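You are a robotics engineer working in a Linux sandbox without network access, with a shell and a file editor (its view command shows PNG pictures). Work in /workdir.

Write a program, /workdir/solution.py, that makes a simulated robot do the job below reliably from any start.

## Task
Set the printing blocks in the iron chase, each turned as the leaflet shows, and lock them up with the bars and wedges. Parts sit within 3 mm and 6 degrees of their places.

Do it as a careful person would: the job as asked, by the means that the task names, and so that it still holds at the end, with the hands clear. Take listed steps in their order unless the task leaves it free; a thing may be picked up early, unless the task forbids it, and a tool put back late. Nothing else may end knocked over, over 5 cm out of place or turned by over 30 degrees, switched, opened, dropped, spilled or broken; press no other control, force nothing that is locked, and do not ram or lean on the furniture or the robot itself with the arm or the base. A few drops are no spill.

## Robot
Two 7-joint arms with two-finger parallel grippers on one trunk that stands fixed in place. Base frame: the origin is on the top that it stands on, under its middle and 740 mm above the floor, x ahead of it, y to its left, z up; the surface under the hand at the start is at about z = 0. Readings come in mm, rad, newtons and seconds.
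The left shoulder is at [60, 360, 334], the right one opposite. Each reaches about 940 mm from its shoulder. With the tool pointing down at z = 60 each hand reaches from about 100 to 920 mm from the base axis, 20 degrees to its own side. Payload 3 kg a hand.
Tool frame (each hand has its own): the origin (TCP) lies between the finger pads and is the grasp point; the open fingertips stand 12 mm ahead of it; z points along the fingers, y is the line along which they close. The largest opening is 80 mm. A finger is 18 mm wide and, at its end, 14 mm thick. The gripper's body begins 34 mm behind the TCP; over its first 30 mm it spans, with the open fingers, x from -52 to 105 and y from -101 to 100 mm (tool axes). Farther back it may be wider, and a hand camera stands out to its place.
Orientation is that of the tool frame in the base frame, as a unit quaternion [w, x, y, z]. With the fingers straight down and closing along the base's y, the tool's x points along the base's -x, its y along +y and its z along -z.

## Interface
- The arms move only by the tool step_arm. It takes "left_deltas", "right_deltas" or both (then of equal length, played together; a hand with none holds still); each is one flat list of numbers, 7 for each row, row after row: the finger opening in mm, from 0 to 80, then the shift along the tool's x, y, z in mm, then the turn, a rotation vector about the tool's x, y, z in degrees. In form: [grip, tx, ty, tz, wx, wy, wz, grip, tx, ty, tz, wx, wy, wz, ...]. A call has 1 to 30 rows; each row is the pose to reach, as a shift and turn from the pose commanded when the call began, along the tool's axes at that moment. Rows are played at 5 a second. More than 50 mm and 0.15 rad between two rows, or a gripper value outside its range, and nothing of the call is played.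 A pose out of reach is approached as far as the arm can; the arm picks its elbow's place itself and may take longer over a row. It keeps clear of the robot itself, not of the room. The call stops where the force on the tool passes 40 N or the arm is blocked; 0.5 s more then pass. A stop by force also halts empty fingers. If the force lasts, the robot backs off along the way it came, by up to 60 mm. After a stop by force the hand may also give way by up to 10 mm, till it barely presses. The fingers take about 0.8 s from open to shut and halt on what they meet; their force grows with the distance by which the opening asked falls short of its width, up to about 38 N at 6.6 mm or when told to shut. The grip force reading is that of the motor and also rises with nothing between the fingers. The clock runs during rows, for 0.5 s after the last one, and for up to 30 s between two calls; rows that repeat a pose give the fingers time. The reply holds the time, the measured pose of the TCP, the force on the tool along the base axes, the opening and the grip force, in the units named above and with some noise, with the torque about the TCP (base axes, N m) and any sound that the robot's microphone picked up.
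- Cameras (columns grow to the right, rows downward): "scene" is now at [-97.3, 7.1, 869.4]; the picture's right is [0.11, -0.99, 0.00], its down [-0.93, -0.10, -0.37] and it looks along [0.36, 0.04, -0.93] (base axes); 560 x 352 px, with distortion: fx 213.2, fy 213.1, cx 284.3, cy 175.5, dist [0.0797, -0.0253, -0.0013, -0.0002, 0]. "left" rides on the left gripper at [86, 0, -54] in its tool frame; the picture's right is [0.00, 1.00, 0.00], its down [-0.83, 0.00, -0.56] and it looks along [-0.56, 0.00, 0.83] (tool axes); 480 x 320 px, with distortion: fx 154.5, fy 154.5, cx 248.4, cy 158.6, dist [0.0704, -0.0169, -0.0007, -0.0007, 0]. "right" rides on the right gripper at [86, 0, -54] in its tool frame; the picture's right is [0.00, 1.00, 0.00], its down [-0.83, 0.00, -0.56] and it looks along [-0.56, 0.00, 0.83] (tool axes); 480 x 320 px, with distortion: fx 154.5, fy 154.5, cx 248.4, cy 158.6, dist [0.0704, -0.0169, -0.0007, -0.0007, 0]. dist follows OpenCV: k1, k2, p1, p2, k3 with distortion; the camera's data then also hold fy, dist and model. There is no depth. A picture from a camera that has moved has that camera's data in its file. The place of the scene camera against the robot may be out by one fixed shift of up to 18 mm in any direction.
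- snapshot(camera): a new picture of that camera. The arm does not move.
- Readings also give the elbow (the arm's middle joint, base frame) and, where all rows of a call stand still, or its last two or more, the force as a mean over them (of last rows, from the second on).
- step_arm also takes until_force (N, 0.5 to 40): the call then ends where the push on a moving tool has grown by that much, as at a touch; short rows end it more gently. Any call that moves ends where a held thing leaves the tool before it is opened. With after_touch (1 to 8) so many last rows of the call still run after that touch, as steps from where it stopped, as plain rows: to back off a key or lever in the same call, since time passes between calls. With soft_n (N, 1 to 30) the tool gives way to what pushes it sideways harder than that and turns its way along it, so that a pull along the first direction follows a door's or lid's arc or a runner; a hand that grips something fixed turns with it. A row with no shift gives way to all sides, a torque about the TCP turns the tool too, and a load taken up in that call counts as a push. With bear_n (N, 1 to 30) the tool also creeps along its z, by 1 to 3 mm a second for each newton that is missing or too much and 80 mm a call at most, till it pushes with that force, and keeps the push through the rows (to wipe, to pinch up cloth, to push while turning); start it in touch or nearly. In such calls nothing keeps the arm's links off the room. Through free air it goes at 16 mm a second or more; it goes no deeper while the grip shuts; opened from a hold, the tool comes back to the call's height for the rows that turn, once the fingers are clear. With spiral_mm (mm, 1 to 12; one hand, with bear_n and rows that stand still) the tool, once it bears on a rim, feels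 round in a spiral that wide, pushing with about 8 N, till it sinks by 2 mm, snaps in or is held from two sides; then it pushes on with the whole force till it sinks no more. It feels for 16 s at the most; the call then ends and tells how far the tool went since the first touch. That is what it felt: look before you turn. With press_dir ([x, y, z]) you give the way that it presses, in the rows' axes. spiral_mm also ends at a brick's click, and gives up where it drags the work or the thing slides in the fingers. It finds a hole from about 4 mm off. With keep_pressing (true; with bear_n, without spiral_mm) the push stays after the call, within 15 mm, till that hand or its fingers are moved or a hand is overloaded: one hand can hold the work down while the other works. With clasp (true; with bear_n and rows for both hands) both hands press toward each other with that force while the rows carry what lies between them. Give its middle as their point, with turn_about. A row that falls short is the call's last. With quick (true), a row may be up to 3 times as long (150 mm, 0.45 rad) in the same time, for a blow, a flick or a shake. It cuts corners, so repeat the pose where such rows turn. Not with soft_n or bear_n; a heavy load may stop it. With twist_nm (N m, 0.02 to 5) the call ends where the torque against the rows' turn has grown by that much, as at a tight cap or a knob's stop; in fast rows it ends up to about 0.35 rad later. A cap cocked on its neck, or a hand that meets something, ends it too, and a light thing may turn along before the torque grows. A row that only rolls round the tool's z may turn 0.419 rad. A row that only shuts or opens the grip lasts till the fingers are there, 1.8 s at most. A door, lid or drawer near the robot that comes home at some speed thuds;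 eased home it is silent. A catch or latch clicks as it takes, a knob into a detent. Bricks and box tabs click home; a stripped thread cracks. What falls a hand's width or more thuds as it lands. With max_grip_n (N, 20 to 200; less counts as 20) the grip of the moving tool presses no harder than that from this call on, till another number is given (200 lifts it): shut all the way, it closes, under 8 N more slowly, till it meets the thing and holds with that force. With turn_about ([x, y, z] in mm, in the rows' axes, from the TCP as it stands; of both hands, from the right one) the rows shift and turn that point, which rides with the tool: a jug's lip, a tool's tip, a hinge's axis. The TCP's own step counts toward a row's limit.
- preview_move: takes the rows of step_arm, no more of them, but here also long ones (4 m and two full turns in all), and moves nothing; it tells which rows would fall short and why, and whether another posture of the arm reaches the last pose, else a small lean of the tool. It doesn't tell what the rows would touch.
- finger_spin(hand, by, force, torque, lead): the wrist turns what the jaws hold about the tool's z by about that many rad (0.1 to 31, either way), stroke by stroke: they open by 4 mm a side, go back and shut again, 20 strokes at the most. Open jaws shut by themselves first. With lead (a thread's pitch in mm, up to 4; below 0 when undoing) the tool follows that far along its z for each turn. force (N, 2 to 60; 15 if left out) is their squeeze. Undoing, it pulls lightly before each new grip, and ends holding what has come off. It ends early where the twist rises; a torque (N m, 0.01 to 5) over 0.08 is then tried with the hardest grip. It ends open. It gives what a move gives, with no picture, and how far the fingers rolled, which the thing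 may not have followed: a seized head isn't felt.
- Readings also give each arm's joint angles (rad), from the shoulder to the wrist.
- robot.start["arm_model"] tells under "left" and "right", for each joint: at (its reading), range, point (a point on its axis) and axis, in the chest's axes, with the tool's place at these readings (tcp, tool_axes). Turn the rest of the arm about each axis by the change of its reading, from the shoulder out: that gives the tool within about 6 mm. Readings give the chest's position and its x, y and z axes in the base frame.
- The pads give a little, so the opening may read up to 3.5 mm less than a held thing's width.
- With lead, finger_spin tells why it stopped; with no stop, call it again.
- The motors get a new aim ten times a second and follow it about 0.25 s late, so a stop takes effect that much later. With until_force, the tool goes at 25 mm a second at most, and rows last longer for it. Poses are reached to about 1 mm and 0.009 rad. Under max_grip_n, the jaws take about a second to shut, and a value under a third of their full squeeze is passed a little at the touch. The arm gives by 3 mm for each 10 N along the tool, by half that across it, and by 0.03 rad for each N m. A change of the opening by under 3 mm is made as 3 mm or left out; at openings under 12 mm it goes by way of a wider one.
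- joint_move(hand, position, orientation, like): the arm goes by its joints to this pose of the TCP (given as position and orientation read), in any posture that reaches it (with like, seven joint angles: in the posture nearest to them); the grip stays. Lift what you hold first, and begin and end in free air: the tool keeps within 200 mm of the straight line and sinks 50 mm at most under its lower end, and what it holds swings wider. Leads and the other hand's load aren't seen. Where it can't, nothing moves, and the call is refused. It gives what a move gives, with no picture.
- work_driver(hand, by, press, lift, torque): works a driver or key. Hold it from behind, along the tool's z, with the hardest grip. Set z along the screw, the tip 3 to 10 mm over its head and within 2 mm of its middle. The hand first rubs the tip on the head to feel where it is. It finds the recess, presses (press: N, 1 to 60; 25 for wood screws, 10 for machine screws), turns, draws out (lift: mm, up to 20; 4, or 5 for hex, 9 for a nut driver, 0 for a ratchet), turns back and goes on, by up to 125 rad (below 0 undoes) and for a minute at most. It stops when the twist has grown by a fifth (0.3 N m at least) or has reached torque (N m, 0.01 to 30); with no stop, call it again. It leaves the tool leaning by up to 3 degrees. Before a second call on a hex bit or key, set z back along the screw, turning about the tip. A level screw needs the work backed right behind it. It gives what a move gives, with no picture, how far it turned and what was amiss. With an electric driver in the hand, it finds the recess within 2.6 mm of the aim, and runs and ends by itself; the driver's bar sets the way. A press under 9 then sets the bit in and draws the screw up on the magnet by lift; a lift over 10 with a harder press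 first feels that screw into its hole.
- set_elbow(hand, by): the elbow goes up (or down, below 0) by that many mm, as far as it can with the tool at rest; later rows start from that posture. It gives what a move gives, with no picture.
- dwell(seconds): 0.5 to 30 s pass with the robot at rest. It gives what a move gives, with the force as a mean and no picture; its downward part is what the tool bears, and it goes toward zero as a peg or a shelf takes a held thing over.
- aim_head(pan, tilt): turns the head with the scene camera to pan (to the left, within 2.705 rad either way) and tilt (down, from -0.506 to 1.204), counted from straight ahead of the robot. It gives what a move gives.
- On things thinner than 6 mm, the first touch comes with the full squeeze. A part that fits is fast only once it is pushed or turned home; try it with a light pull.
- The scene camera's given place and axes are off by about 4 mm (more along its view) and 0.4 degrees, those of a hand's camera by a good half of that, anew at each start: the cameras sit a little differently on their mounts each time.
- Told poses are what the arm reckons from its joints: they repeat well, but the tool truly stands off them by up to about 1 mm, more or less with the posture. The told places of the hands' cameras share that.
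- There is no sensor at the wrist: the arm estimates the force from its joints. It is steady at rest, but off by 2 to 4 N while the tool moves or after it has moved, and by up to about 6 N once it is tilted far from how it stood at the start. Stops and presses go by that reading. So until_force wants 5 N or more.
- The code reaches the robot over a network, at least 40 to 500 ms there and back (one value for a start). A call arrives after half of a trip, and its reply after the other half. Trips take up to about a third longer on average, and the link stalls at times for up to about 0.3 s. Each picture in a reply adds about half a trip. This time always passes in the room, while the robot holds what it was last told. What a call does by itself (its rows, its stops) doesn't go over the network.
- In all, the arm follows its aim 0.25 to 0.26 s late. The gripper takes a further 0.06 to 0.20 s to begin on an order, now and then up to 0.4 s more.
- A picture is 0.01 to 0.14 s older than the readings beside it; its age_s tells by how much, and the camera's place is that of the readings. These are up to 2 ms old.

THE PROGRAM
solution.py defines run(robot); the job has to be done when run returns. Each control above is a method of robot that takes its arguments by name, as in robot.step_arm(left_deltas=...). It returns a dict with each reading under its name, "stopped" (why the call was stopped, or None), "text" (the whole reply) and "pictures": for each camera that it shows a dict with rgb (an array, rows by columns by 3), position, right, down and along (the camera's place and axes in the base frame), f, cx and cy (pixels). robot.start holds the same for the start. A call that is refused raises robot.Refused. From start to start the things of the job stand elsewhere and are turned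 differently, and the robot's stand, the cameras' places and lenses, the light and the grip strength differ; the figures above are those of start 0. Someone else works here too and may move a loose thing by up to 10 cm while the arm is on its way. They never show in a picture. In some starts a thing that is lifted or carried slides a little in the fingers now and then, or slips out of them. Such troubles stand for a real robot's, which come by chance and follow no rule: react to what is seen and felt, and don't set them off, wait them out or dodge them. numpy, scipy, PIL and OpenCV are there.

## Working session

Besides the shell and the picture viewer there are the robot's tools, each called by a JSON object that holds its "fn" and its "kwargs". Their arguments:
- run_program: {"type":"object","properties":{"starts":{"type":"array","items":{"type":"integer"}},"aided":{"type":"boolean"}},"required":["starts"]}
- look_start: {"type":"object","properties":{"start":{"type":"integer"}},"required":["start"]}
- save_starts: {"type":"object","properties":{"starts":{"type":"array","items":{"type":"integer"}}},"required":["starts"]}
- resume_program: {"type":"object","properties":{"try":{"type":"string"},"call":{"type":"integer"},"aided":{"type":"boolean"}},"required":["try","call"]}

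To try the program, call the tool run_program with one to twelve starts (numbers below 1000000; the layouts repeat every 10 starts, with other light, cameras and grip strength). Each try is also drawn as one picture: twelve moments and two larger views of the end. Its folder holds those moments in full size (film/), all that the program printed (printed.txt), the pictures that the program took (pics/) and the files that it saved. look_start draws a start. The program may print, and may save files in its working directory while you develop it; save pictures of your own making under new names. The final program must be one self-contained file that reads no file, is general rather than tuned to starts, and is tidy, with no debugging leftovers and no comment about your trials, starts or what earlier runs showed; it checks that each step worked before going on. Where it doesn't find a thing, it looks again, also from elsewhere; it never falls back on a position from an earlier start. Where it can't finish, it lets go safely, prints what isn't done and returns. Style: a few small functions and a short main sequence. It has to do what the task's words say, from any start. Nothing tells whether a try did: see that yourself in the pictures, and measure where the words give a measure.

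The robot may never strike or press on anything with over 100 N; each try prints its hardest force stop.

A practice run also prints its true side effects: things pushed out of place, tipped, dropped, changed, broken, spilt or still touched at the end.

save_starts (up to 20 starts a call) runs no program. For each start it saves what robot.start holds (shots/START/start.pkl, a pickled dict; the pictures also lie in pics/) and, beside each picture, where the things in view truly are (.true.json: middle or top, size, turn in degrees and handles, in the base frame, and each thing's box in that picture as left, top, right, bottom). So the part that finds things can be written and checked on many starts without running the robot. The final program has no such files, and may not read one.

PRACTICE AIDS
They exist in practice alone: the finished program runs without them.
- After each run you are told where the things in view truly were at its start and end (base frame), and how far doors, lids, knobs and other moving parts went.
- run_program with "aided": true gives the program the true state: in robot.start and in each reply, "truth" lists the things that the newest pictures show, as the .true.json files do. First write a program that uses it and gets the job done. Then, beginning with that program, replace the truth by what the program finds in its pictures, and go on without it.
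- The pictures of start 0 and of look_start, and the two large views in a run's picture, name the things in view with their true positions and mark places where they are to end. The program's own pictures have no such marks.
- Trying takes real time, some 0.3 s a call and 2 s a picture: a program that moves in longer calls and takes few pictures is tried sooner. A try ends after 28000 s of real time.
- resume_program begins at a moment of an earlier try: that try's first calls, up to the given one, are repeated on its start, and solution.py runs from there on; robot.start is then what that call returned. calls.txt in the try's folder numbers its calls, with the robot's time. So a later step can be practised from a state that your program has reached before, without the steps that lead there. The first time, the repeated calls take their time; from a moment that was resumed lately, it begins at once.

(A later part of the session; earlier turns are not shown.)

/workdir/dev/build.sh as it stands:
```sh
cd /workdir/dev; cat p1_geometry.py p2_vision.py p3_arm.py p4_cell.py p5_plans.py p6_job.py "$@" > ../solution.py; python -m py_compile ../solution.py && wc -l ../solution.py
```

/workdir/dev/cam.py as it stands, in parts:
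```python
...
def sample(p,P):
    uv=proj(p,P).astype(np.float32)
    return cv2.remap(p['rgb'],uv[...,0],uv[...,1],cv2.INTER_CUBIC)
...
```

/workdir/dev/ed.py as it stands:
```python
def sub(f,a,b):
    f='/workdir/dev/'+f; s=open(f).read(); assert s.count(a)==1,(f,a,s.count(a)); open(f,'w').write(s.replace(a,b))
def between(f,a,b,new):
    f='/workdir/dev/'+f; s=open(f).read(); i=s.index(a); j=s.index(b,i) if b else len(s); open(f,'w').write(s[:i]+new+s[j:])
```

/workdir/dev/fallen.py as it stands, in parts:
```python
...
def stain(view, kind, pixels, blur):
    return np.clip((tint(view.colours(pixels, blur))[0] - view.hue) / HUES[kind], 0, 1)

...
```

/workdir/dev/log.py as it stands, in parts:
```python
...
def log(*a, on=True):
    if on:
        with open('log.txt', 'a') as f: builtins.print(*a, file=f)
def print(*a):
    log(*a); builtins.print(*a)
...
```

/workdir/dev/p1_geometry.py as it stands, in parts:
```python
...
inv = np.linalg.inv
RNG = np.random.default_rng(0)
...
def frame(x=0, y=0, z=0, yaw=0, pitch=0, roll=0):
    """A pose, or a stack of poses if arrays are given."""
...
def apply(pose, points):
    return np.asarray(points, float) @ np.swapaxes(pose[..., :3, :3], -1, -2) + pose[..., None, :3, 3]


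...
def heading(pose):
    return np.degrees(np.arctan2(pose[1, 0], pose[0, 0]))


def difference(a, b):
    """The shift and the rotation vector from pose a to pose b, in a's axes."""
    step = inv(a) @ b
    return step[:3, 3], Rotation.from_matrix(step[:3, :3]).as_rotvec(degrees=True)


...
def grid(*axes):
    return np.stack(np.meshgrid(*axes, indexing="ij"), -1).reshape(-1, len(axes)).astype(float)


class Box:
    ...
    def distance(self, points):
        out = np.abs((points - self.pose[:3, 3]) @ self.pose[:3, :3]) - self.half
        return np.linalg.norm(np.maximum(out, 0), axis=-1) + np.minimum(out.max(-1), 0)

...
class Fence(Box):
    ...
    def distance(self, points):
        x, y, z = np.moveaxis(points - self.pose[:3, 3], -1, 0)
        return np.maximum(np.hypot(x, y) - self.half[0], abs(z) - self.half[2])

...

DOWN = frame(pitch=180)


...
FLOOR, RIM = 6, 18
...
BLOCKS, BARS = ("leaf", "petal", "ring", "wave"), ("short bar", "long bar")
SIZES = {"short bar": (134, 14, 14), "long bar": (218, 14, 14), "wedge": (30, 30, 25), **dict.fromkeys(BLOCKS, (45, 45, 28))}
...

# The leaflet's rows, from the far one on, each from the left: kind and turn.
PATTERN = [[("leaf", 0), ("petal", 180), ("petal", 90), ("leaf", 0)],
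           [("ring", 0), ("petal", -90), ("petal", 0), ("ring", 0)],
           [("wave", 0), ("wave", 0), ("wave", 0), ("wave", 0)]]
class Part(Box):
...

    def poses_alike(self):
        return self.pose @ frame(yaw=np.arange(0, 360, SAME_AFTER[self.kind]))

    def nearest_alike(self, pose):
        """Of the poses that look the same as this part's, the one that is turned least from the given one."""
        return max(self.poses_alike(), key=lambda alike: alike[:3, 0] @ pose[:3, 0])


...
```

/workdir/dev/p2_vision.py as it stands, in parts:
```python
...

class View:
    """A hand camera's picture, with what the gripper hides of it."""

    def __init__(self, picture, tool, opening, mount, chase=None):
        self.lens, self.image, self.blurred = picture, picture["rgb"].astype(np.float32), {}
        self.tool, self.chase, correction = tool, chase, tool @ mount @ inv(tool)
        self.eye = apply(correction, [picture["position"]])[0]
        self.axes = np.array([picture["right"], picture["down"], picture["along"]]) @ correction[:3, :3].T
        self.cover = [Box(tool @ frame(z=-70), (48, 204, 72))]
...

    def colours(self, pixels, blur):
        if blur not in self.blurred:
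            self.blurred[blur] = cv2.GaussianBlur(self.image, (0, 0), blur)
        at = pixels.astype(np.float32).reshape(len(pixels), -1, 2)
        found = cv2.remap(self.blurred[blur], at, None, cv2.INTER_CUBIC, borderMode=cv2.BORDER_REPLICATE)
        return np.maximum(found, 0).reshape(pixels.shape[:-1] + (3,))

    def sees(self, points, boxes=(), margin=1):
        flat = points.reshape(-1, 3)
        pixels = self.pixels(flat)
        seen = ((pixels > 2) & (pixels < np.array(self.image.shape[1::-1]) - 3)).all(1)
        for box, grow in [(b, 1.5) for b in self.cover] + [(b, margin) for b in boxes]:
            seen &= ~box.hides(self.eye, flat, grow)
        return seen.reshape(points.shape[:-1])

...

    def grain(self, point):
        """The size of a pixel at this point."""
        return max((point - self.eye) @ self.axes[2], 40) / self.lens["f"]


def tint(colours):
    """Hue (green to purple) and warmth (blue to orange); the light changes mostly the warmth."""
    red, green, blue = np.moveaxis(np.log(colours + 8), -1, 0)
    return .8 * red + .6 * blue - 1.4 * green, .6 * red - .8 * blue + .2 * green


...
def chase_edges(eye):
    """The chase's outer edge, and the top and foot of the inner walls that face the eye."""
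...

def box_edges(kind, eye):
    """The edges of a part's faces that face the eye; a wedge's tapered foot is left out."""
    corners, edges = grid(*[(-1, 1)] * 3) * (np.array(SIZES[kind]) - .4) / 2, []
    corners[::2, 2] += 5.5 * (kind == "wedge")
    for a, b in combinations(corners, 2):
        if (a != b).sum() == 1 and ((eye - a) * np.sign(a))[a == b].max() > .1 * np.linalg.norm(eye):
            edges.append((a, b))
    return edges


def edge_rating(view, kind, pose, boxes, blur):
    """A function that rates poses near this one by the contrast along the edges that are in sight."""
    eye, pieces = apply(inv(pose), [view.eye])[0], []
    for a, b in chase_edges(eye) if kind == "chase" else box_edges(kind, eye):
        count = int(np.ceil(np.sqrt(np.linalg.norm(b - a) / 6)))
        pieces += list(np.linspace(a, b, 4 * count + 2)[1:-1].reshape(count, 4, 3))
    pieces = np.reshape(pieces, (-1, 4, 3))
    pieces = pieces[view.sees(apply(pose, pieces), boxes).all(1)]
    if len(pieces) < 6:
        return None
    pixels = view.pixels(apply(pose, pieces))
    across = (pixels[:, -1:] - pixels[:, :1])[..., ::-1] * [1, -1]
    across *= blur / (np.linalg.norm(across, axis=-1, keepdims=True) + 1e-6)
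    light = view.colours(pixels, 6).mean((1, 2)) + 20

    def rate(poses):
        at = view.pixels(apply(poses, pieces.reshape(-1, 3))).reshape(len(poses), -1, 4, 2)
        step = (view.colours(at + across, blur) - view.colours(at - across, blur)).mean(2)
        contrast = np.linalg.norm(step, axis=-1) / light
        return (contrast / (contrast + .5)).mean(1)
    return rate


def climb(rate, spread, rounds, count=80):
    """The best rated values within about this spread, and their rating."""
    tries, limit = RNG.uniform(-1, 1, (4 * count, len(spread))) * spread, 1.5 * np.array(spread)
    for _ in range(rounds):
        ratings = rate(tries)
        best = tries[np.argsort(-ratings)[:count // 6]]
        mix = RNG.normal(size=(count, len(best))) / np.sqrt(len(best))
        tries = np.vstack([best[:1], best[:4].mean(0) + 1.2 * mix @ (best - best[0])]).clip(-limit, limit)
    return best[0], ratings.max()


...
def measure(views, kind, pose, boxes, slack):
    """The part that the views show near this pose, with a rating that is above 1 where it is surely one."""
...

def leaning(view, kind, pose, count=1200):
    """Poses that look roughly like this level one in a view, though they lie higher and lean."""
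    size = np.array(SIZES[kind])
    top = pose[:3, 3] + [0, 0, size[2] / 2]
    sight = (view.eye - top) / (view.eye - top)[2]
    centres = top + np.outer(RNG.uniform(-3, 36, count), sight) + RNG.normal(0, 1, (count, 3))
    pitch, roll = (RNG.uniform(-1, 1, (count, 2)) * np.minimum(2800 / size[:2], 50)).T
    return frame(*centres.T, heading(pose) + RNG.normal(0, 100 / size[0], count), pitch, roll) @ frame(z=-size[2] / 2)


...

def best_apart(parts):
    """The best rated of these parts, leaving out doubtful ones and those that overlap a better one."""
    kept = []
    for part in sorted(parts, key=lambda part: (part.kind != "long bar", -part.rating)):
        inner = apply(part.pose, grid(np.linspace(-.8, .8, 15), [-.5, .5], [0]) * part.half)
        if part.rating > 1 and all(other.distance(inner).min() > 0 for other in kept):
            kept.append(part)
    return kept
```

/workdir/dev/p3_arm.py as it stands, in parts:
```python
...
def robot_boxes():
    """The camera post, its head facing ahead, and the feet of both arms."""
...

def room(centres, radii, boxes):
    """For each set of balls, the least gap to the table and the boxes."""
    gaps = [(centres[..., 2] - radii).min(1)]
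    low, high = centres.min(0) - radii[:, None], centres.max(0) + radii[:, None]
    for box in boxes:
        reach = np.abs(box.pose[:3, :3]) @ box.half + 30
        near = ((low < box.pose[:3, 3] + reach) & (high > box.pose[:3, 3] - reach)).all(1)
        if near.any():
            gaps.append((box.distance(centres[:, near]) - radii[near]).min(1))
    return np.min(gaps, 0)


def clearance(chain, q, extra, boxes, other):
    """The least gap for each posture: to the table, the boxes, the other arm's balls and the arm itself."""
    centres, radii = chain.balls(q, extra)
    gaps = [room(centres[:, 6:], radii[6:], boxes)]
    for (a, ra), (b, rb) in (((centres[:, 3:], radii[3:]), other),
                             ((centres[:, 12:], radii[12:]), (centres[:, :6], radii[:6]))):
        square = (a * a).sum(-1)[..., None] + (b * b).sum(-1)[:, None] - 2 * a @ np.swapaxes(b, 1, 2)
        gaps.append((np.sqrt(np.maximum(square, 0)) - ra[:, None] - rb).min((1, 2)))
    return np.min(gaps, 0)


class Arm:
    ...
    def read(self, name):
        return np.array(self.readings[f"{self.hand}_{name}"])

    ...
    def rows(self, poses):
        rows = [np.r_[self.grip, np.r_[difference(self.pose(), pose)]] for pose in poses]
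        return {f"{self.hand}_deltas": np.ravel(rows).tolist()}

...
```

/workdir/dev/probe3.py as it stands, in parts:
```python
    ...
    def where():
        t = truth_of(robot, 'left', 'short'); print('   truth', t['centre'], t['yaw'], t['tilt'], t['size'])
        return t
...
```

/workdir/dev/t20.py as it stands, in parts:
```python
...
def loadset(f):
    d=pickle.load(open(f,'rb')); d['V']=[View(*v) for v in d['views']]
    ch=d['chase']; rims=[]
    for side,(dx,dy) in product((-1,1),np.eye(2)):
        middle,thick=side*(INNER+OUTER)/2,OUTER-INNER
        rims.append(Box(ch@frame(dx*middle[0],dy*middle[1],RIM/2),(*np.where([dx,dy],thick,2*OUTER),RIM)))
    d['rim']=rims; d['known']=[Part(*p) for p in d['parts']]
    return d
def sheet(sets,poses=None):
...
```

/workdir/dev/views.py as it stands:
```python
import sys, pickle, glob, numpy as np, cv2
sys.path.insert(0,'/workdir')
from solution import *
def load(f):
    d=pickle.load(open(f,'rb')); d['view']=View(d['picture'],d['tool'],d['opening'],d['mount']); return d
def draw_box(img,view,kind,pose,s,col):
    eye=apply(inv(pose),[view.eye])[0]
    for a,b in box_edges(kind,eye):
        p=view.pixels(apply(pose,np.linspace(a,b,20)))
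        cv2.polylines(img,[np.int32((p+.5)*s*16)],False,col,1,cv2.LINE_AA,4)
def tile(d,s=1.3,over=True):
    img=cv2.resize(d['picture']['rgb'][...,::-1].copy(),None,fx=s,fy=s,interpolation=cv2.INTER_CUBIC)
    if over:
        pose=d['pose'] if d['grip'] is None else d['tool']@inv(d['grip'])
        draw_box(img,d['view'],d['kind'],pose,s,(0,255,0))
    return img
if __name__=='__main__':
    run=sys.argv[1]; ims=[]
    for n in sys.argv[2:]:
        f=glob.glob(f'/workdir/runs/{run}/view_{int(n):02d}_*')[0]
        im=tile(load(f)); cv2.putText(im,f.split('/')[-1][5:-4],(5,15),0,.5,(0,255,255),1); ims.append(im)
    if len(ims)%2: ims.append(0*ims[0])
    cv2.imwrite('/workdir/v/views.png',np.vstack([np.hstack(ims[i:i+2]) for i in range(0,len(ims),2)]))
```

```bash
cd /workdir/dev; cp p2_vision.py /tmp/p2_old.py; cat > /tmp/e.py <<'E'
from ed import *
sub('p1_geometry.py','''

# The leaflet's rows''','''
# How far the hue of a part's body lies from the table's.
HUES = {"leaf": -.4, "petal": .4, "ring": .4, "wave": .13, "wedge": .14, **dict.fromkeys(BARS, -.11)}

# The leaflet's rows''')
sub('p1_geometry.py','''    def poses_alike(self):''','''    def stands(self):
        """Whether it lies face up and level, on the table or on the chase's floor."""
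        top = self.pose[2, 3] + np.abs(self.pose[2, :3]) @ self.half
        return self.pose[2, 2] > .9 and top < 2 * self.half[2] + FLOOR + 4

    def poses_alike(self):''')
sub('p2_vision.py','''    def grain(self, point):''','''    def stain(self, kind, points, blur):
        """How much of a part's hue is seen at these points, from 0 to 1."""
        table = np.median(tint(self.image[40:200:8, 140:340:8])[0])
        return np.clip((tint(self.colours(self.pixels(points), blur))[0] - table) / HUES[kind], 0, 1)

    def grain(self, point):''')
between('p2_vision.py','def box_edges','def edge_rating','''def box_edges(kind):
    """The ends of a part's edges, and the ways in which their faces look. A wedge tapers at its foot."""
    ends = np.array([(a, b) for a, b in combinations(grid(*[(-1, 1)] * 3), 2) if (a != b).sum() == 1])
    outward, ends = ends.mean(1), ends * (np.array(SIZES[kind]) - .4) / 2
    if kind == "wedge":
        ends[outward[:, 2] < 0, :, :2] *= .77
        ends[outward[:, 2] == 0, 0, 2] += 7
    return ends, outward


def facing(kind, eyes):
    """Which of a part's edges are seen from eyes that are given in its frame."""
    ends, outward = box_edges(kind)
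    return ((eyes - ends[:, 0]) * outward).max(-1) > .1 * np.linalg.norm(eyes, axis=-1)


def across(pixels, length):
    """Steps of this length at right angles to rows of pixels."""
    normal = (pixels[..., -1:, :] - pixels[..., :1, :])[..., ::-1] * [1, -1]
    return normal * length / (np.linalg.norm(normal, axis=-1, keepdims=True) + 1e-6)


''')
between('p2_vision.py','def edge_rating','def climb','''def edge_rating(view, kind, pose, boxes, blur):
    """A function that rates poses near this one by the contrast along the edges that are in sight."""
    eye, pieces = apply(inv(pose), [view.eye])[0], []
    for a, b in chase_edges(eye) if kind == "chase" else box_edges(kind)[0][facing(kind, eye)]:
        count = int(np.ceil(np.sqrt(np.linalg.norm(b - a) / 6)))
        pieces += list(np.linspace(a, b, 4 * count + 2)[1:-1].reshape(count, 4, 3))
    pieces = np.reshape(pieces, (-1, 4, 3))
    pieces = pieces[view.sees(apply(pose, pieces), boxes).all(1)]
    if len(pieces) < 6:
        return None
    pixels = view.pixels(apply(pose, pieces))
    step, light = across(pixels, blur), view.colours(pixels, 6).mean((1, 2)) + 20

    def rate(poses):
        at = view.pixels(apply(poses, pieces.reshape(-1, 3))).reshape(len(poses), -1, 4, 2)
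        change = (view.colours(at + step, blur) - view.colours(at - step, blur)).mean(2)
        contrast = np.linalg.norm(change, axis=-1) / light
        return (contrast / (contrast + .5)).mean(1)
    return rate


''')
between('p2_vision.py','def leaning','def best_apart','''def shape_rating(views, kind, poses, boxes, blur):
    """Rates poses of any attitude: contrast along the edges, the part's hue within them, not sunk into anything."""
    ends, rating = box_edges(kind)[0], 0
    points = np.linspace(ends[:, 0], ends[:, 1], 9, axis=1)
    for view in views:
        at = view.pixels(apply(poses, points[:, 1::2].reshape(-1, 3))).reshape(len(poses), -1, 4, 2)
        one, other = (view.colours(at + across(at, side), blur).mean(2) for side in (blur, -blur))
        contrast = np.linalg.norm(one - other, axis=-1) / ((one + other).mean(-1) / 2 + 20)
        weights = facing(kind, apply(inv(poses), [view.eye])) * np.linalg.norm(ends[:, 0] - ends[:, 1], axis=1) ** .5
        within = apply(poses, points[:, 2::4].reshape(-1, 3) * (1 - 6 / np.array(SIZES[kind])))
        rating += np.average(contrast / (contrast + .5), 1, weights + 1e-9)
        rating += blur ** 2 / 8 * view.stain(kind, within, blur).mean(1)
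    outline = apply(poses, points[:, ::2].reshape(-1, 3))
    return rating / len(views) + .02 * np.minimum(room(outline, np.full(60, -1.5), boxes), 0)


def likely_poses(views, kind, spot, boxes, count):
    """Poses of any attitude around a spot, centred where all views show the part's hue."""
    voxels = grid(*(np.arange(-150, 150, 5) + at for at in spot[:2]), np.arange(5, 65, 5)).reshape(60, 60, 12, 3)
    seen = np.array([view.sees(voxels) for view in views])
    filled = np.where(seen, [view.stain(kind, voxels, 2) for view in views], 1).min(0)
    filled *= (seen.sum(0) >= max(len(views) - 1, 2)) & (np.min([box.distance(voxels) for box in boxes], 0) > 2)
    weight = ndimage.gaussian_filter(filled, min(SIZES[kind]) / 16, mode="constant").ravel() ** 5 + 1e-30
    centres = RNG.choice(voxels.reshape(-1, 3), count, p=weight / weight.sum()) + RNG.uniform(-2.5, 2.5, (count, 3))
    pitch, roll = RNG.normal(0, 8 if kind in BARS else 22, (2, count)) * RNG.integers(0, 2, count)
    over = frame(roll=RNG.choice([0, 90, 180], count))
    poses = frame(*centres.T, RNG.uniform(0, 360, count), pitch) @ (frame() if kind in BARS else frame(roll=roll) @ over)
    poses[:, 2, 3] = np.maximum(centres[:, 2], np.abs(poses[:, 2, :3]) @ SIZES[kind] / 2)
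    return poses


def busy(views, pose):
    """Above 0 if a block's face shows a print at this pose, below 0 if it is plain, 0 if it is out of sight."""
    face = apply(pose, grid(np.arange(-15, 16, 2), np.arange(-15, 16, 2), [14]))
    light = [np.log(view.colours(view.pixels(face), .7)[:, 1] + 10) for view in views
             if (view.eye - face[0]) @ pose[:3, 2] > .25 * np.linalg.norm(view.eye - face[0])]
    return sum(np.abs(np.diff(values)).mean() - .04 for values in light)


def find_fallen(views, kind, spot, boxes):
    """The part, in any attitude, that views from several sides show around a spot."""
    poses = likely_poses(views, kind, spot, boxes, 12000)
    views = [view for view in views if view.sees(poses[:, :3, 3]).mean() > .6] or views
    rough = np.concatenate([shape_rating(views, kind, some, boxes, 2.5) for some in np.split(poses, 12)])
    spread, part = np.array([1, 1, 1, *[100 / SIZES[kind][0]] * 2, 2.5 * (kind not in BARS)]), Part(kind, poses[0])
    for pose in poses[np.argsort(-rough)[:16]]:
        for blur, mm in ((2, 5), (1, 1.5)):
            best, rating = climb(lambda tries: shape_rating(views, kind, pose @ frame(*tries.T), boxes, blur),
                                 mm * spread, 9, 48)
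            pose = pose @ frame(*best)
        if rating / .42 > part.rating:
            part.pose, part.rating = pose, rating / .42
    if kind in BLOCKS:
        part.pose = max(part.pose @ frame(roll=[0, 180]), key=lambda pose: busy(views, pose))
    if not part.stands():
        return part
    x, y, z = part.pose[:3, 3]
    turns = heading(part.pose) + np.arange(0, 360 if kind in BLOCKS else 1, 90)
    poses = frame(x, y, part.half[2] + FLOOR * (z > part.half[2] + FLOOR / 2), turns)
    return max((measure(views, kind, pose, boxes, (3, 3, 0, 4, 0, 0)) for pose in poses), key=lambda part: part.rating)


''')
s=open('p3_arm.py').read(); i=s.index('def room('); j=s.index('def clearance')
room=s[i:j]; open('p3_arm.py','w').write(s[:i]+s[j:])
sub('p1_geometry.py','DOWN = frame(pitch=180)\n',room+'DOWN = frame(pitch=180)\n')
sub('views.py','in box_edges(kind,eye)','in box_edges(kind)[0][facing(kind,eye)]')
E
PYTHONPATH=. python /tmp/e.py; sh build.sh log.py; cat > t21.py <<'E'
import sys,time; sys.path.insert(0,'/workdir/dev')
from t20 import *
import solution
np.set_printoptions(precision=2,suppress=True,linewidth=170)
def tilt(p): return np.degrees(np.arccos(np.clip(p[2,2],-1,1)))
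names='rim_wave block_petal top_ring inrim_leaf block_wave flat_wedge rim_wedge'.split()
fix=[]; sets=[]; out=[]
for n in names:
    d=loadset(f'/workdir/runs/026_start8/{n}.pkl'); t=time.time()
    for p in d['known']:
        for a,b in fix:
            if np.allclose(p.pose,a): p.pose=b
    rest=d['rim']+robot_boxes(); spot=d['truth'][:3,3].copy()
    f=find_fallen(d['V'],d['kind'],spot,d['known']+rest)
    print(n,'%.1fs %.2f'%(time.time()-t,f.rating),f.pose[:3,3].round(1),'tilt %.0f'%tilt(f.pose),f.stands(), 'busy %.2f %.2f'%tuple(busy(d['V'],p) for p in f.pose@frame(roll=[0,180])))
    fix.append((d['truth'],f.pose)); d['truth']=f.pose; sets.append(d); out.append(f.pose)
    if len(sys.argv)>1:
      for p in d['known']:
        if np.abs(p.pose[:2,3]-spot[:2]).max()<125:
            g=find_fallen(d['V'],p.kind,spot,[o for o in d['known'] if o is not p]+[f]+rest)
            print('     known',p.kind,'%.2f'%g.rating,np.r_[difference(p.pose,g.nearest_alike(p.pose))].round(0),g.stands(),(p.pose[:2,3]-spot[:2]).round())
      print('     none',{k:round(find_fallen(d['V'],k,spot,d['known']+[f]+rest).rating,2) for k in SIZES})
sheet(sets,out)
E
python t21.py all 2>&1 | sed 's/np.float64//g' | head -60
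```

```text
1457 ../solution.py
rim_wave 3.5s 1.33 [292.8  40.9  21.5] tilt 27 False busy 1.45 0.00
     known ring 1.35 [ 2.  1.  0.  0.  0. -1.] True [-124. -124.]
     none {'short bar': (0.68), 'long bar': (0.78), 'wedge': (1.03), 'leaf': 0, 'petal': 0, 'ring': (0.29), 'wave': (1.1)}
block_petal 3.3s 1.35 [314.9 -49.9  14.5] tilt 177 False busy 0.00 -0.10
     known wedge 1.59 [-0. -1.  0.  0.  0. -2.] True [ 91. -90.]
     known petal 1.39 [ 1.  3.  0.  0.  0. -1.] True [  0. -31.]
     none {'short bar': (0.73), 'long bar': (0.71), 'wedge': (0.88), 'leaf': (0.67), 'petal': (1.2), 'ring': 0, 'wave': 0}
top_ring 3.2s 1.23 [ 267.5 -290.4   41. ] tilt 1 False busy 1.09 0.00
     known leaf 0.48 [ -30. -140.   28.  -73.   47.   -0.] False [-5.  2.]
     none {'short bar': (0.6), 'long bar': (0.68), 'wedge': (1.09), 'leaf': (0.56), 'petal': (1.19), 'ring': (1.22), 'wave': 0}
inrim_leaf 3.2s 1.41 [315.6 271.7  26.9] tilt 14 False busy 0.27 0.00
     known wedge 1.71 [-2. -0.  0.  0.  0. -0.] True [123. -48.]
     known wave 0.96 [225. -16.   6.  13.  12. -75.] False [111.  93.]
     none {'short bar': 0, 'long bar': (0.66), 'wedge': (1.16), 'leaf': (1.41), 'petal': (0.94), 'ring': 0, 'wave': (0.94)}
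block_wave 3.6s 1.44 [289.9 365.1  13. ] tilt 178 False busy 0.00 -0.06
     known long bar 2.23 [ 2.  1.  0.  0.  0. -0.] True [-16.  78.]
     known leaf 1.43 [-1. -2. -3. -1.  2.  0.] False [ -76. -103.]
     known wave 1.37 [ 205.    1.   -0. -172.  -48.   -0.] False [ 70. 101.]
     known wave 1.19 [ 134.   30.    3. -175.   28.   -8.] False [36.  5.]
     none {'short bar': 0, 'long bar': (0.67), 'wedge': (0.98), 'leaf': (1.37), 'petal': (0.97), 'ring': (1.12), 'wave': (1.41)}
flat_wedge 3.8s 1.30 [234.3  16.2  12. ] tilt 178 False busy 0.00 0.13
     known petal 1.35 [ 1. -1.  0.  0.  0. -1.] True [-51. 117.]
     known petal 1.37 [-0. -0.  1.  2.  3.  0.] False [115. -50.]
     known wave 1.19 [ -81.  -16.   39. -140.  -84.   42.] False [93. 41.]
     none {'short bar': (0.67), 'long bar': (0.5), 'wedge': (0.81), 'leaf': (0.47), 'petal': (1.1), 'ring': (1.13), 'wave': (1.22)}
rim_wedge 4.3s 1.37 [151.9 255.9  13.1] tilt 178 False busy 0.00 0.10
     known leaf 1.53 [-1. -0. -1.  3.  5. -1.] False [119.  13.]
     known wave 1.01 [-1.  1. -1.  2.  1. 89.] False [ 93. 106.]
     none {'short bar': (0.76), 'long bar': (0.78), 'wedge': (1.0), 'leaf': (1.32), 'petal': 0, 'ring': 0, 'wave': (0.89)}
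```

```bash
cd /workdir/dev; cat > /tmp/e.py <<'E'
from ed import *
sub('p2_vision.py','''    outline = apply(poses, points[:, ::2].reshape(-1, 3))
    return rating / len(views) + .02 * np.minimum(room(outline, np.full(60, -1.5), boxes), 0)
''','''    body = apply(poses, np.vstack([*points[:, ::2], points[:, 4] / 3]))
    return rating / len(views) + .03 * np.minimum(room(body, np.full(body.shape[1], -1.5), boxes), 0)
''')
E
PYTHONPATH=. python /tmp/e.py; sh build.sh log.py; python t21.py all 2>&1 | sed 's/np.float64//g' | head -60
```

```text
1457 ../solution.py
rim_wave 3.8s 1.33 [292.6  41.3  22.2] tilt 27 False busy 1.11 0.00
     known ring 1.35 [ 2.  1.  0.  0.  0. -1.] True [-124. -124.]
     none {'short bar': (0.72), 'long bar': (0.82), 'wedge': (1.0), 'leaf': (0.64), 'petal': (1.0), 'ring': (0.99), 'wave': (1.02)}
block_petal 3.2s 1.35 [315.  -49.9  14.5] tilt 177 False busy 0.00 -0.10
     known wedge 1.59 [-0. -1.  0.  0.  0. -2.] True [ 91. -90.]
     known petal 1.39 [ 1.  3.  0.  0.  0. -1.] True [  0. -31.]
     none {'short bar': (0.75), 'long bar': (0.77), 'wedge': (0.88), 'leaf': (0.67), 'petal': (0.87), 'ring': (0.86), 'wave': (0.88)}
top_ring 2.8s 1.23 [ 267.5 -290.4   41. ] tilt 1 False busy 1.09 0.00
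     known leaf 0.51 [ -98.  -70.   43. -168.    5.  -31.] False [-5.  2.]
     none {'short bar': (0.56), 'long bar': (0.64), 'wedge': (1.08), 'leaf': (0.52), 'petal': (0.85), 'ring': (0.87), 'wave': (1.17)}
inrim_leaf 2.7s 1.41 [315.5 272.   26.9] tilt 15 False busy 0.27 0.00
     known wedge 1.71 [-2. -0.  0.  0.  0. -1.] True [123. -48.]
     known wave 0.94 [213.  -9.  24.  52. -16.  21.] False [111.  93.]
     none {'short bar': (0.77), 'long bar': 0, 'wedge': (1.16), 'leaf': (0.95), 'petal': (0.87), 'ring': (0.86), 'wave': (0.94)}
block_wave 3.2s 1.44 [290.  365.1  13.3] tilt 178 False busy 0.00 -0.13
     known long bar 0.70 [-160.   49.   50.   -2.  -28.  -15.] False [-16.  78.]
     known leaf 1.42 [-0. -2. -3.  0.  1.  0.] False [ -77. -103.]
     known wave 1.24 [-2. -1.  0.  0.  0. -1.] True [ 70. 101.]
     known wave 0.88 [136.  30.  23.   1.   5. -20.] False [36.  5.]
     none {'short bar': 0, 'long bar': (0.66), 'wedge': (0.98), 'leaf': 0, 'petal': (0.96), 'ring': (0.97), 'wave': (0.87)}
flat_wedge 3.6s 1.30 [234.4  16.1  12. ] tilt 177 False busy 0.00 0.21
     known petal 1.35 [ 1. -1.  0.  0.  0. -1.] True [-51. 117.]
     known petal 1.37 [  -1.   -0.    1.   -4.    2. -180.] False [115. -50.]
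     known wave 0.47 [  1.  -7.   1. -27.  -1.   3.] True [93. 41.]
     none {'short bar': (0.69), 'long bar': (0.49), 'wedge': (0.82), 'leaf': (0.59), 'petal': (0.79), 'ring': (0.78), 'wave': (0.82)}
rim_wedge 3.8s 1.37 [152.  255.9  13.1] tilt 179 False busy 0.00 0.22
     known leaf 1.54 [-1. -0. -1.  4.  4. -1.] False [119.  13.]
     known wave 1.01 [ 1.  1. -1.  2. -1. -1.] False [ 93. 106.]
     none {'short bar': (0.73), 'long bar': (0.78), 'wedge': (0.99), 'leaf': (0.97), 'petal': (0.82), 'ring': (0.88), 'wave': (0.85)}
```

```bash
cd /workdir/dev; cat > t22.py <<'E'
import sys,time; sys.path.insert(0,'/workdir/dev')
from t20 import *
np.set_printoptions(precision=2,suppress=True,linewidth=170)
names='rim_wave block_petal top_ring inrim_leaf block_wave flat_wedge rim_wedge'.split()
def allsets():
    import os
    if os.path.exists('/tmp/found.pkl'): found=pickle.load(open('/tmp/found.pkl','rb'))
    else: found={}
    fix=[]; S={}
    for n in names:
        d=loadset(f'/workdir/runs/026_start8/{n}.pkl')
        for p in d['known']:
            for a,b in fix:
                if np.allclose(p.pose,a): p.pose=b
        d['rest']=d['rim']+robot_boxes(); d['spot']=d['truth'][:3,3].copy()
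        if n not in found: found[n]=find_fallen(d['V'],d['kind'],d['spot'],d['known']+d['rest']).pose
        d['f']=Part(d['kind'],found[n]); fix.append((d['truth'],found[n])); S[n]=d
    pickle.dump(found,open('/tmp/found.pkl','wb'))
    return S
if __name__=='__main__':
  S=allsets(); rows=[]
  for n,k in (('top_ring','wave'),('top_ring','wedge'),('inrim_leaf','wedge'),('block_wave','long bar'),('rim_wave','wave')):
    d=S[n]; known=[p for p in d['known'] if k!='long bar' or p.kind!=k]+[d['f']]
    g=find_fallen(d['V'],k,d['spot'],known+d['rest']); print(n,k,g.rating,g.pose[:3,3])
    row=[]
    for v in d['V']:
        s=3; im=cv2.resize(v.lens['rgb'][...,::-1].copy(),None,fx=s,fy=s,interpolation=cv2.INTER_CUBIC)
        for p in known: draw_box(im,v,p.kind,p.pose,s,(0,255,255))
        draw_box(im,v,k,g.pose,s,(0,255,0))
        c=(v.pixels((d['spot'] if k=='long bar' else g.pose[:3,3])[None])[0]*s)
        row.append(cv2.getRectSubPix(im,(380,240),tuple(map(float,c))))
    rows.append(np.hstack(row))
  cv2.imwrite('/workdir/v/a.png',np.vstack(rows))
E
rm -f /tmp/found.pkl; python t22.py
```

```text
top_ring wave 1.1770515527220198 [ 206.73 -442.92   25.29]
top_ring wedge 1.0862258526418538 [ 299.32 -174.17   39.24]
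inrim_leaf wedge 1.1631974628515047 [213.9  420.51  41.02]
block_wave long bar 0 [313.12 288.13   7.  ]
rim_wave wave 0.9398522111240741 [191.35 -56.65  42.35]
```

View /workdir/v/a.png

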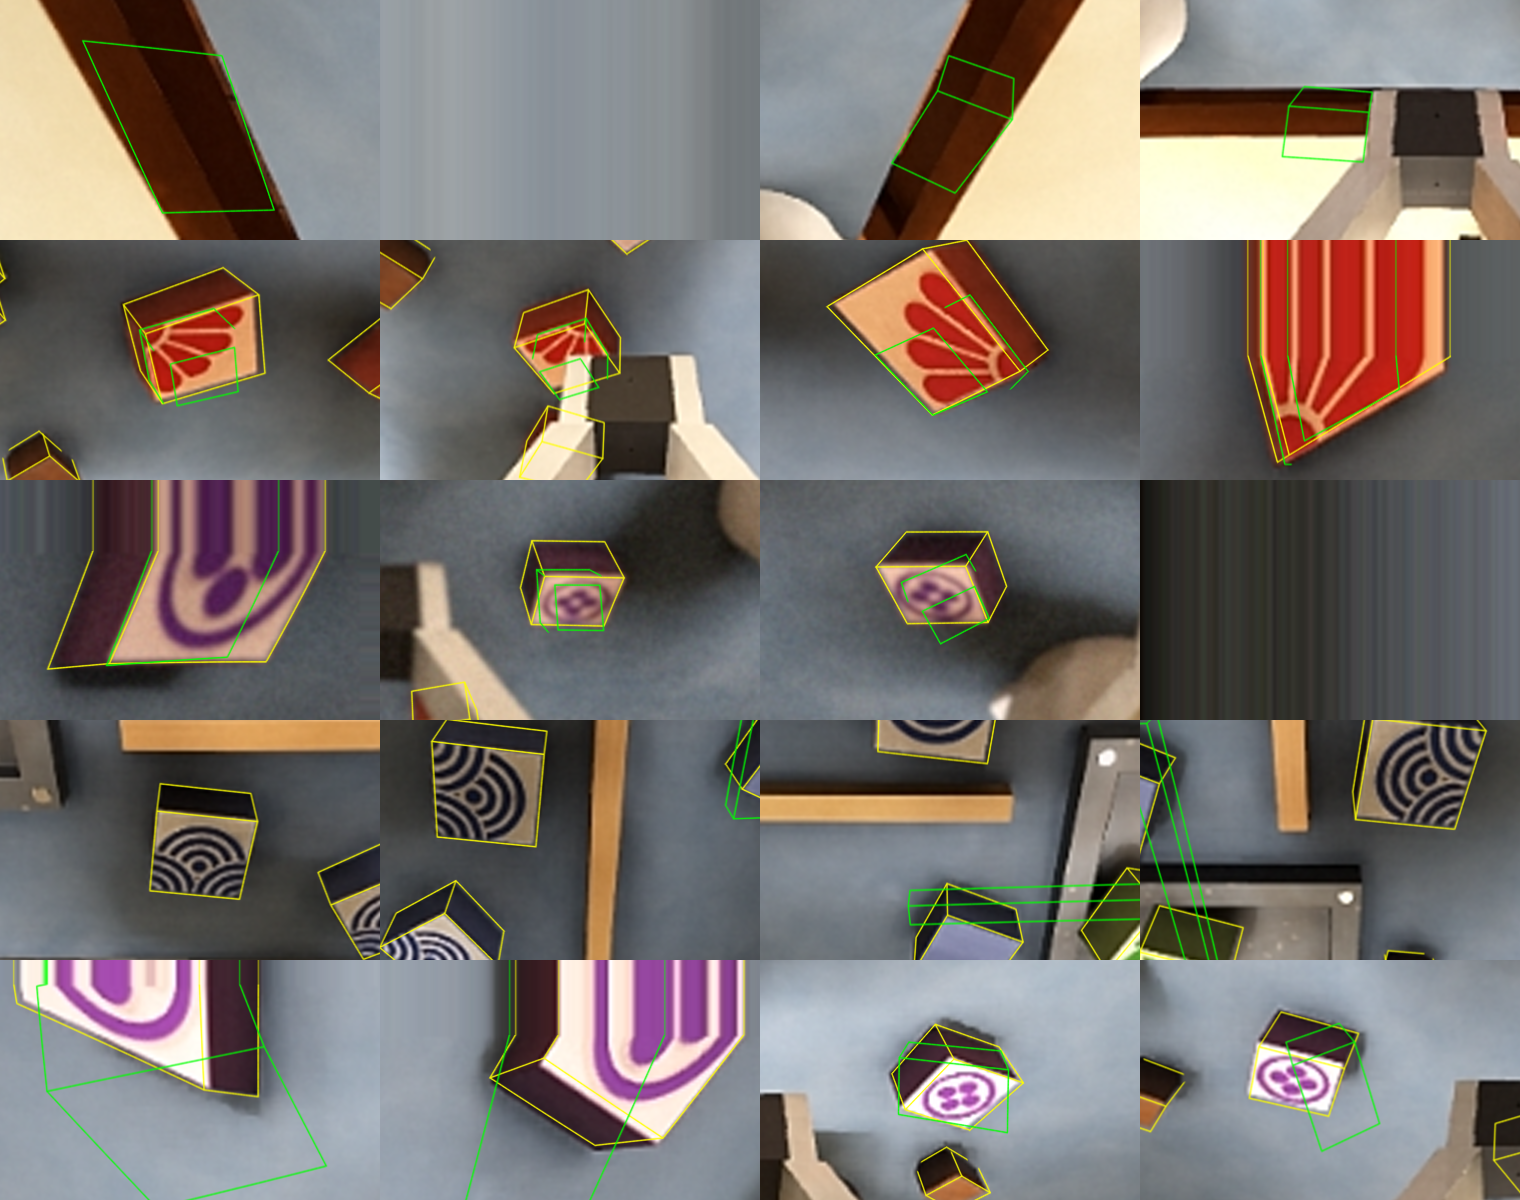

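```bash
cd /workdir/dev; cat > /tmp/e.py <<'E'
from ed import *
between('p2_vision.py','    def colours(self','    def sees','''    def colours(self, pixels, blur):
        if blur not in self.blurred:
            self.blurred[blur] = cv2.GaussianBlur(self.image, (0, 0), blur)
        return np.maximum(sample(self.blurred[blur], pixels), 0)

''')
between('p2_vision.py','    def stain(self','    def grain','')
sub('p2_vision.py','class View:','''def sample(image, pixels):
    at = pixels.astype(np.float32).reshape(len(pixels), -1, 2)
    found = cv2.remap(image, at, None, cv2.INTER_CUBIC, borderMode=cv2.BORDER_REPLICATE)
    return found.reshape(pixels.shape[:-1] + image.shape[2:])


class View:''')
between('p2_vision.py','def shape_rating','def busy','''def stain(view, kind, boxes):
    """A picture of how much of a kind's hue a view shows; it counts for less where known parts lie."""
    hue = tint(cv2.GaussianBlur(view.image, (0, 0), 1.2))[0]
    share = np.interp((hue - np.median(hue[40:200, 140:340])) / HUES[kind], [.1, .8, 2.2, 3.2], [0, 1, 1, 0])
    weight = np.ones(hue.shape)
    for part in filter(lambda box: isinstance(box, Part), boxes):
        corners = view.pixels(apply(part.pose, grid(*[(-1, 1)] * 3) * (part.half + 2)))
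        cv2.fillConvexPoly(weight, cv2.convexHull(np.int32(corners)), MASK)
    return cv2.GaussianBlur(np.float32(share * weight), (0, 0), 1.5)

MASK = .4
def shape_rating(stains, kind, poses, boxes, blur, split=False):
    """Rates poses of any attitude: contrast along the edges, the part's hue within them, not sunk into anything."""
    ends, edges, hue = box_edges(kind)[0], [], []
    points = np.linspace(ends[:, 0], ends[:, 1], 9, axis=1)
    within = apply(poses, points[:, 2::4].reshape(-1, 3) * (1 - 7 / np.array(SIZES[kind])))
    for view, stained in stains.items():
        at = view.pixels(apply(poses, points[:, 1::2].reshape(-1, 3))).reshape(len(poses), -1, 4, 2)
        one, other = (view.colours(at + across(at, side), blur).mean(2) for side in (blur, -blur))
        contrast = np.linalg.norm(one - other, axis=-1) / ((one + other).mean(-1) / 2 + 20)
        weights = facing(kind, apply(inv(poses), [view.eye])) * np.linalg.norm(ends[:, 0] - ends[:, 1], axis=1) ** .5
        edges.append(np.average(contrast / (contrast + .5), 1, weights + 1e-9))
        hue.append(sample(stained, view.pixels(within)).mean(1))
    body = apply(poses, np.vstack([*points[:, ::2], points[:, 4] / 3]))
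    sunk = np.minimum(room(body, np.full(body.shape[1], -1.5), boxes), 0)
    if split: return np.mean(edges, 0), np.mean(hue, 0), sunk
    return np.mean(edges, 0) + blur / 5 * np.mean(hue, 0) + .03 * sunk


def likely_poses(stains, kind, spot, boxes, count):
    """Poses of any attitude around a spot, centred where all views show the part's hue."""
    voxels = grid(*(np.arange(-150, 150, 5) + at for at in spot[:2]), np.arange(5, 65, 5)).reshape(60, 60, 12, 3)
    seen = np.array([view.sees(voxels) for view in stains])
    filled = np.where(seen, [sample(stained, view.pixels(voxels)) for view, stained in stains.items()], 1).min(0)
    filled *= (seen.sum(0) >= max(len(seen) - 1, 2)) & (np.min([box.distance(voxels) for box in boxes], 0) > 2)
    weight = ndimage.gaussian_filter(filled, min(SIZES[kind]) / 16, mode="constant").ravel().astype(float) ** 4 + 1e-30
    centres = RNG.choice(voxels.reshape(-1, 3), count, p=weight / weight.sum()) + RNG.uniform(-2.5, 2.5, (count, 3))
    pitch, roll = RNG.normal(0, 8 if kind in BARS else 22, (2, count)) * RNG.integers(0, 2, count)
    over = frame(roll=RNG.choice([0, 90, 180], count))
    poses = frame(*centres.T, RNG.uniform(0, 360, count), pitch) @ (frame() if kind in BARS else frame(roll=roll) @ over)
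    poses[:, 2, 3] = np.maximum(centres[:, 2], np.abs(poses[:, 2, :3]) @ SIZES[kind] / 2)
    return poses


''')
between('p2_vision.py','    poses = likely_poses','    spread, part','''    stains = {view: stain(view, kind, boxes) for view in views}
    poses = likely_poses(stains, kind, spot, boxes, 12000)
    stains = {view: stains[view] for view in views if view.sees(poses[:, :3, 3]).mean() > .6} or stains
    rough = np.concatenate([shape_rating(stains, kind, some, boxes, 2.5) for some in np.split(poses, 12)])
''')
sub('p2_vision.py','shape_rating(views, kind, pose @','shape_rating(stains, kind, pose @')
sub('p2_vision.py','''    if kind in BLOCKS:
        part.pose = max(''','''    global INFO; INFO = np.ravel(shape_rating(stains, kind, part.pose[None], boxes, 1, True))
    if kind in BLOCKS:
        part.pose = max(''')
E
PYTHONPATH=. python /tmp/e.py; sh build.sh log.py; cat > t23.py <<'E'
from t22 import *
import solution
def tilt(p): return np.degrees(np.arccos(np.clip(p[2,2],-1,1)))
for n,d in allsets().items():
    all_=d['known']+[d['f']]; spot=d['spot']
    for p in all_[::-1]:
        if np.abs(p.pose[:2,3]-spot[:2]).max()<125:
            g=find_fallen(d['V'],p.kind,spot,[o for o in all_ if o is not p]+d['rest'])
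            print(n if p is d['f'] else '     ',p.kind,'%.2f'%g.rating,solution.INFO,np.r_[difference(p.pose,g.nearest_alike(p.pose))].round(0),'%.0f'%tilt(g.pose),(p.pose[:2,3]-spot[:2]).round())
    o=[]
    for k in SIZES:
        find_fallen(d['V'],k,spot,all_+d['rest']); o.append('%s %.2f/%.2f'%(k[:5],*solution.INFO[:2]))
    print('     none',*o)
E
python t23.py 2>&1 | head -60
```

```text
1471 ../solution.py
rim_wave wave 1.48 [0.48 0.72 0.  ] [  0.  -0.  -1.   1.  -0. -89.] 27 [ 5. -8.]
      ring 1.36 [0.49 0.68 0.  ] [ 2.  1.  0.  0.  0. -1.] 0 [-124. -124.]
     none short 0.24/0.02 long  0.30/0.01 wedge 0.37/0.25 leaf 0.29/0.00 petal 0.32/0.21 ring 0.34/0.23 wave 0.28/0.19
block_petal petal 1.55 [0.46 0.93 0.  ] [  0.   0.  -0.   0.   0. -90.] 178 [12. 80.]
      petal 1.39 [0.49 0.61 0.  ] [ 1.  3.  0.  0.  0. -1.] 0 [  0. -31.]
      wedge 1.59 [0.43 0.98 0.  ] [-0. -1.  0.  0.  0. -2.] 0 [ 91. -90.]
     none short 0.26/0.14 long  0.28/0.02 wedge 0.25/0.38 leaf 0.30/0.18 petal 0.31/0.20 ring 0.31/0.20 wave 0.26/0.28
top_ring ring 1.22 [0.42 0.46 0.  ] [-0.  0. -0. -0.  0.  0.] 1 [-2. -1.]
      leaf 0.89 [0.37 0.03 0.  ] [-163.  -49.   26.   37.  -31.   -3.] 48 [-5.  2.]
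     none short 0.31/0.43 long  0.29/0.26 wedge 0.41/0.77 leaf 0.37/0.03 petal 0.42/0.33 ring 0.42/0.31 wave 0.42/0.60
inrim_leaf leaf 1.58 [0.51 0.76 0.  ] [ 0. -0. -0. -3. -2.  0.] 18 [ -1. -15.]
      wave 1.24 [0.39 0.64 0.  ] [-1.  0.  0.  0.  0. -0.] 0 [111.  93.]
      wedge 1.70 [0.45 0.93 0.  ] [-2. -0.  0.  0.  0. -1.] 0 [123. -48.]
     none short 0.33/0.15 long  0.31/0.11 wedge 0.34/0.18 leaf 0.34/0.21 petal 0.30/0.21 ring 0.29/0.23 wave 0.26/0.14
block_wave wave 1.64 [0.49 0.97 0.  ] [  0.   0.  -0.   0.   1. 180.] 178 [-102.  -10.]
      wave 1.29 [0.5  0.56 0.  ] [-1. -0.  0.  0.  0. -0.] 0 [36.  5.]
      wave 1.24 [0.44 0.69 0.  ] [-2. -1.  0.  0.  0. -1.] 0 [ 70. 101.]
      leaf 1.56 [0.5  0.77 0.  ] [ 2. -0. -2. -1. -1.  0.] 15 [ -76. -103.]
      long bar 2.21 [0.52 0.48 0.  ] [ 2.  1.  0.  0.  0. -0.] 0 [-16.  78.]
     none short 0.41/0.17 long  0.41/0.15 wedge 0.45/0.37 leaf 0.33/0.18 petal 0.39/0.35 ring 0.40/0.32 wave 0.39/0.47
flat_wedge wedge 1.49 [0.43 0.98 0.  ] [ 0.  0. -0. -0.  0. -0.] 177 [34. 16.]
      wave 1.46 [0.47 0.74 0.  ] [  1.  -1.  -0.  -1.  -4. -90.] 24 [93. 41.]
      petal 1.56 [0.46 0.99 0.  ] [ 0.  0.  1. -2. -2.  0.] 179 [115. -50.]
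      petal 1.35 [0.55 0.65 0.  ] [ 1. -1.  0.  0.  0. -0.] 0 [-51. 117.]
     none short 0.29/0.00 long  0.22/0.00 wedge 0.38/0.32 leaf 0.27/0.00 petal 0.25/0.29 ring 0.25/0.30 wave 0.30/0.18
rim_wedge wedge 1.55 [0.46 0.95 0.  ] [-0. -0. -0.  0.  0.  0.] 178 [-45.  -3.]
      wave 0.16 [0.31 0.94 0.  ] [  -0.   -7.   -1. -118. -135.   -2.] 0 [ 93. 106.]
      leaf 1.64 [0.56 0.66 0.  ] [ 1. -1. -1. -3.  2. -1.] 18 [119.  13.]
     none short 0.29/0.17 long  0.24/0.33 wedge 0.23/0.33 leaf 0.35/0.21 petal 0.31/0.19 ring 0.29/0.17 wave 0.24/0.23
```

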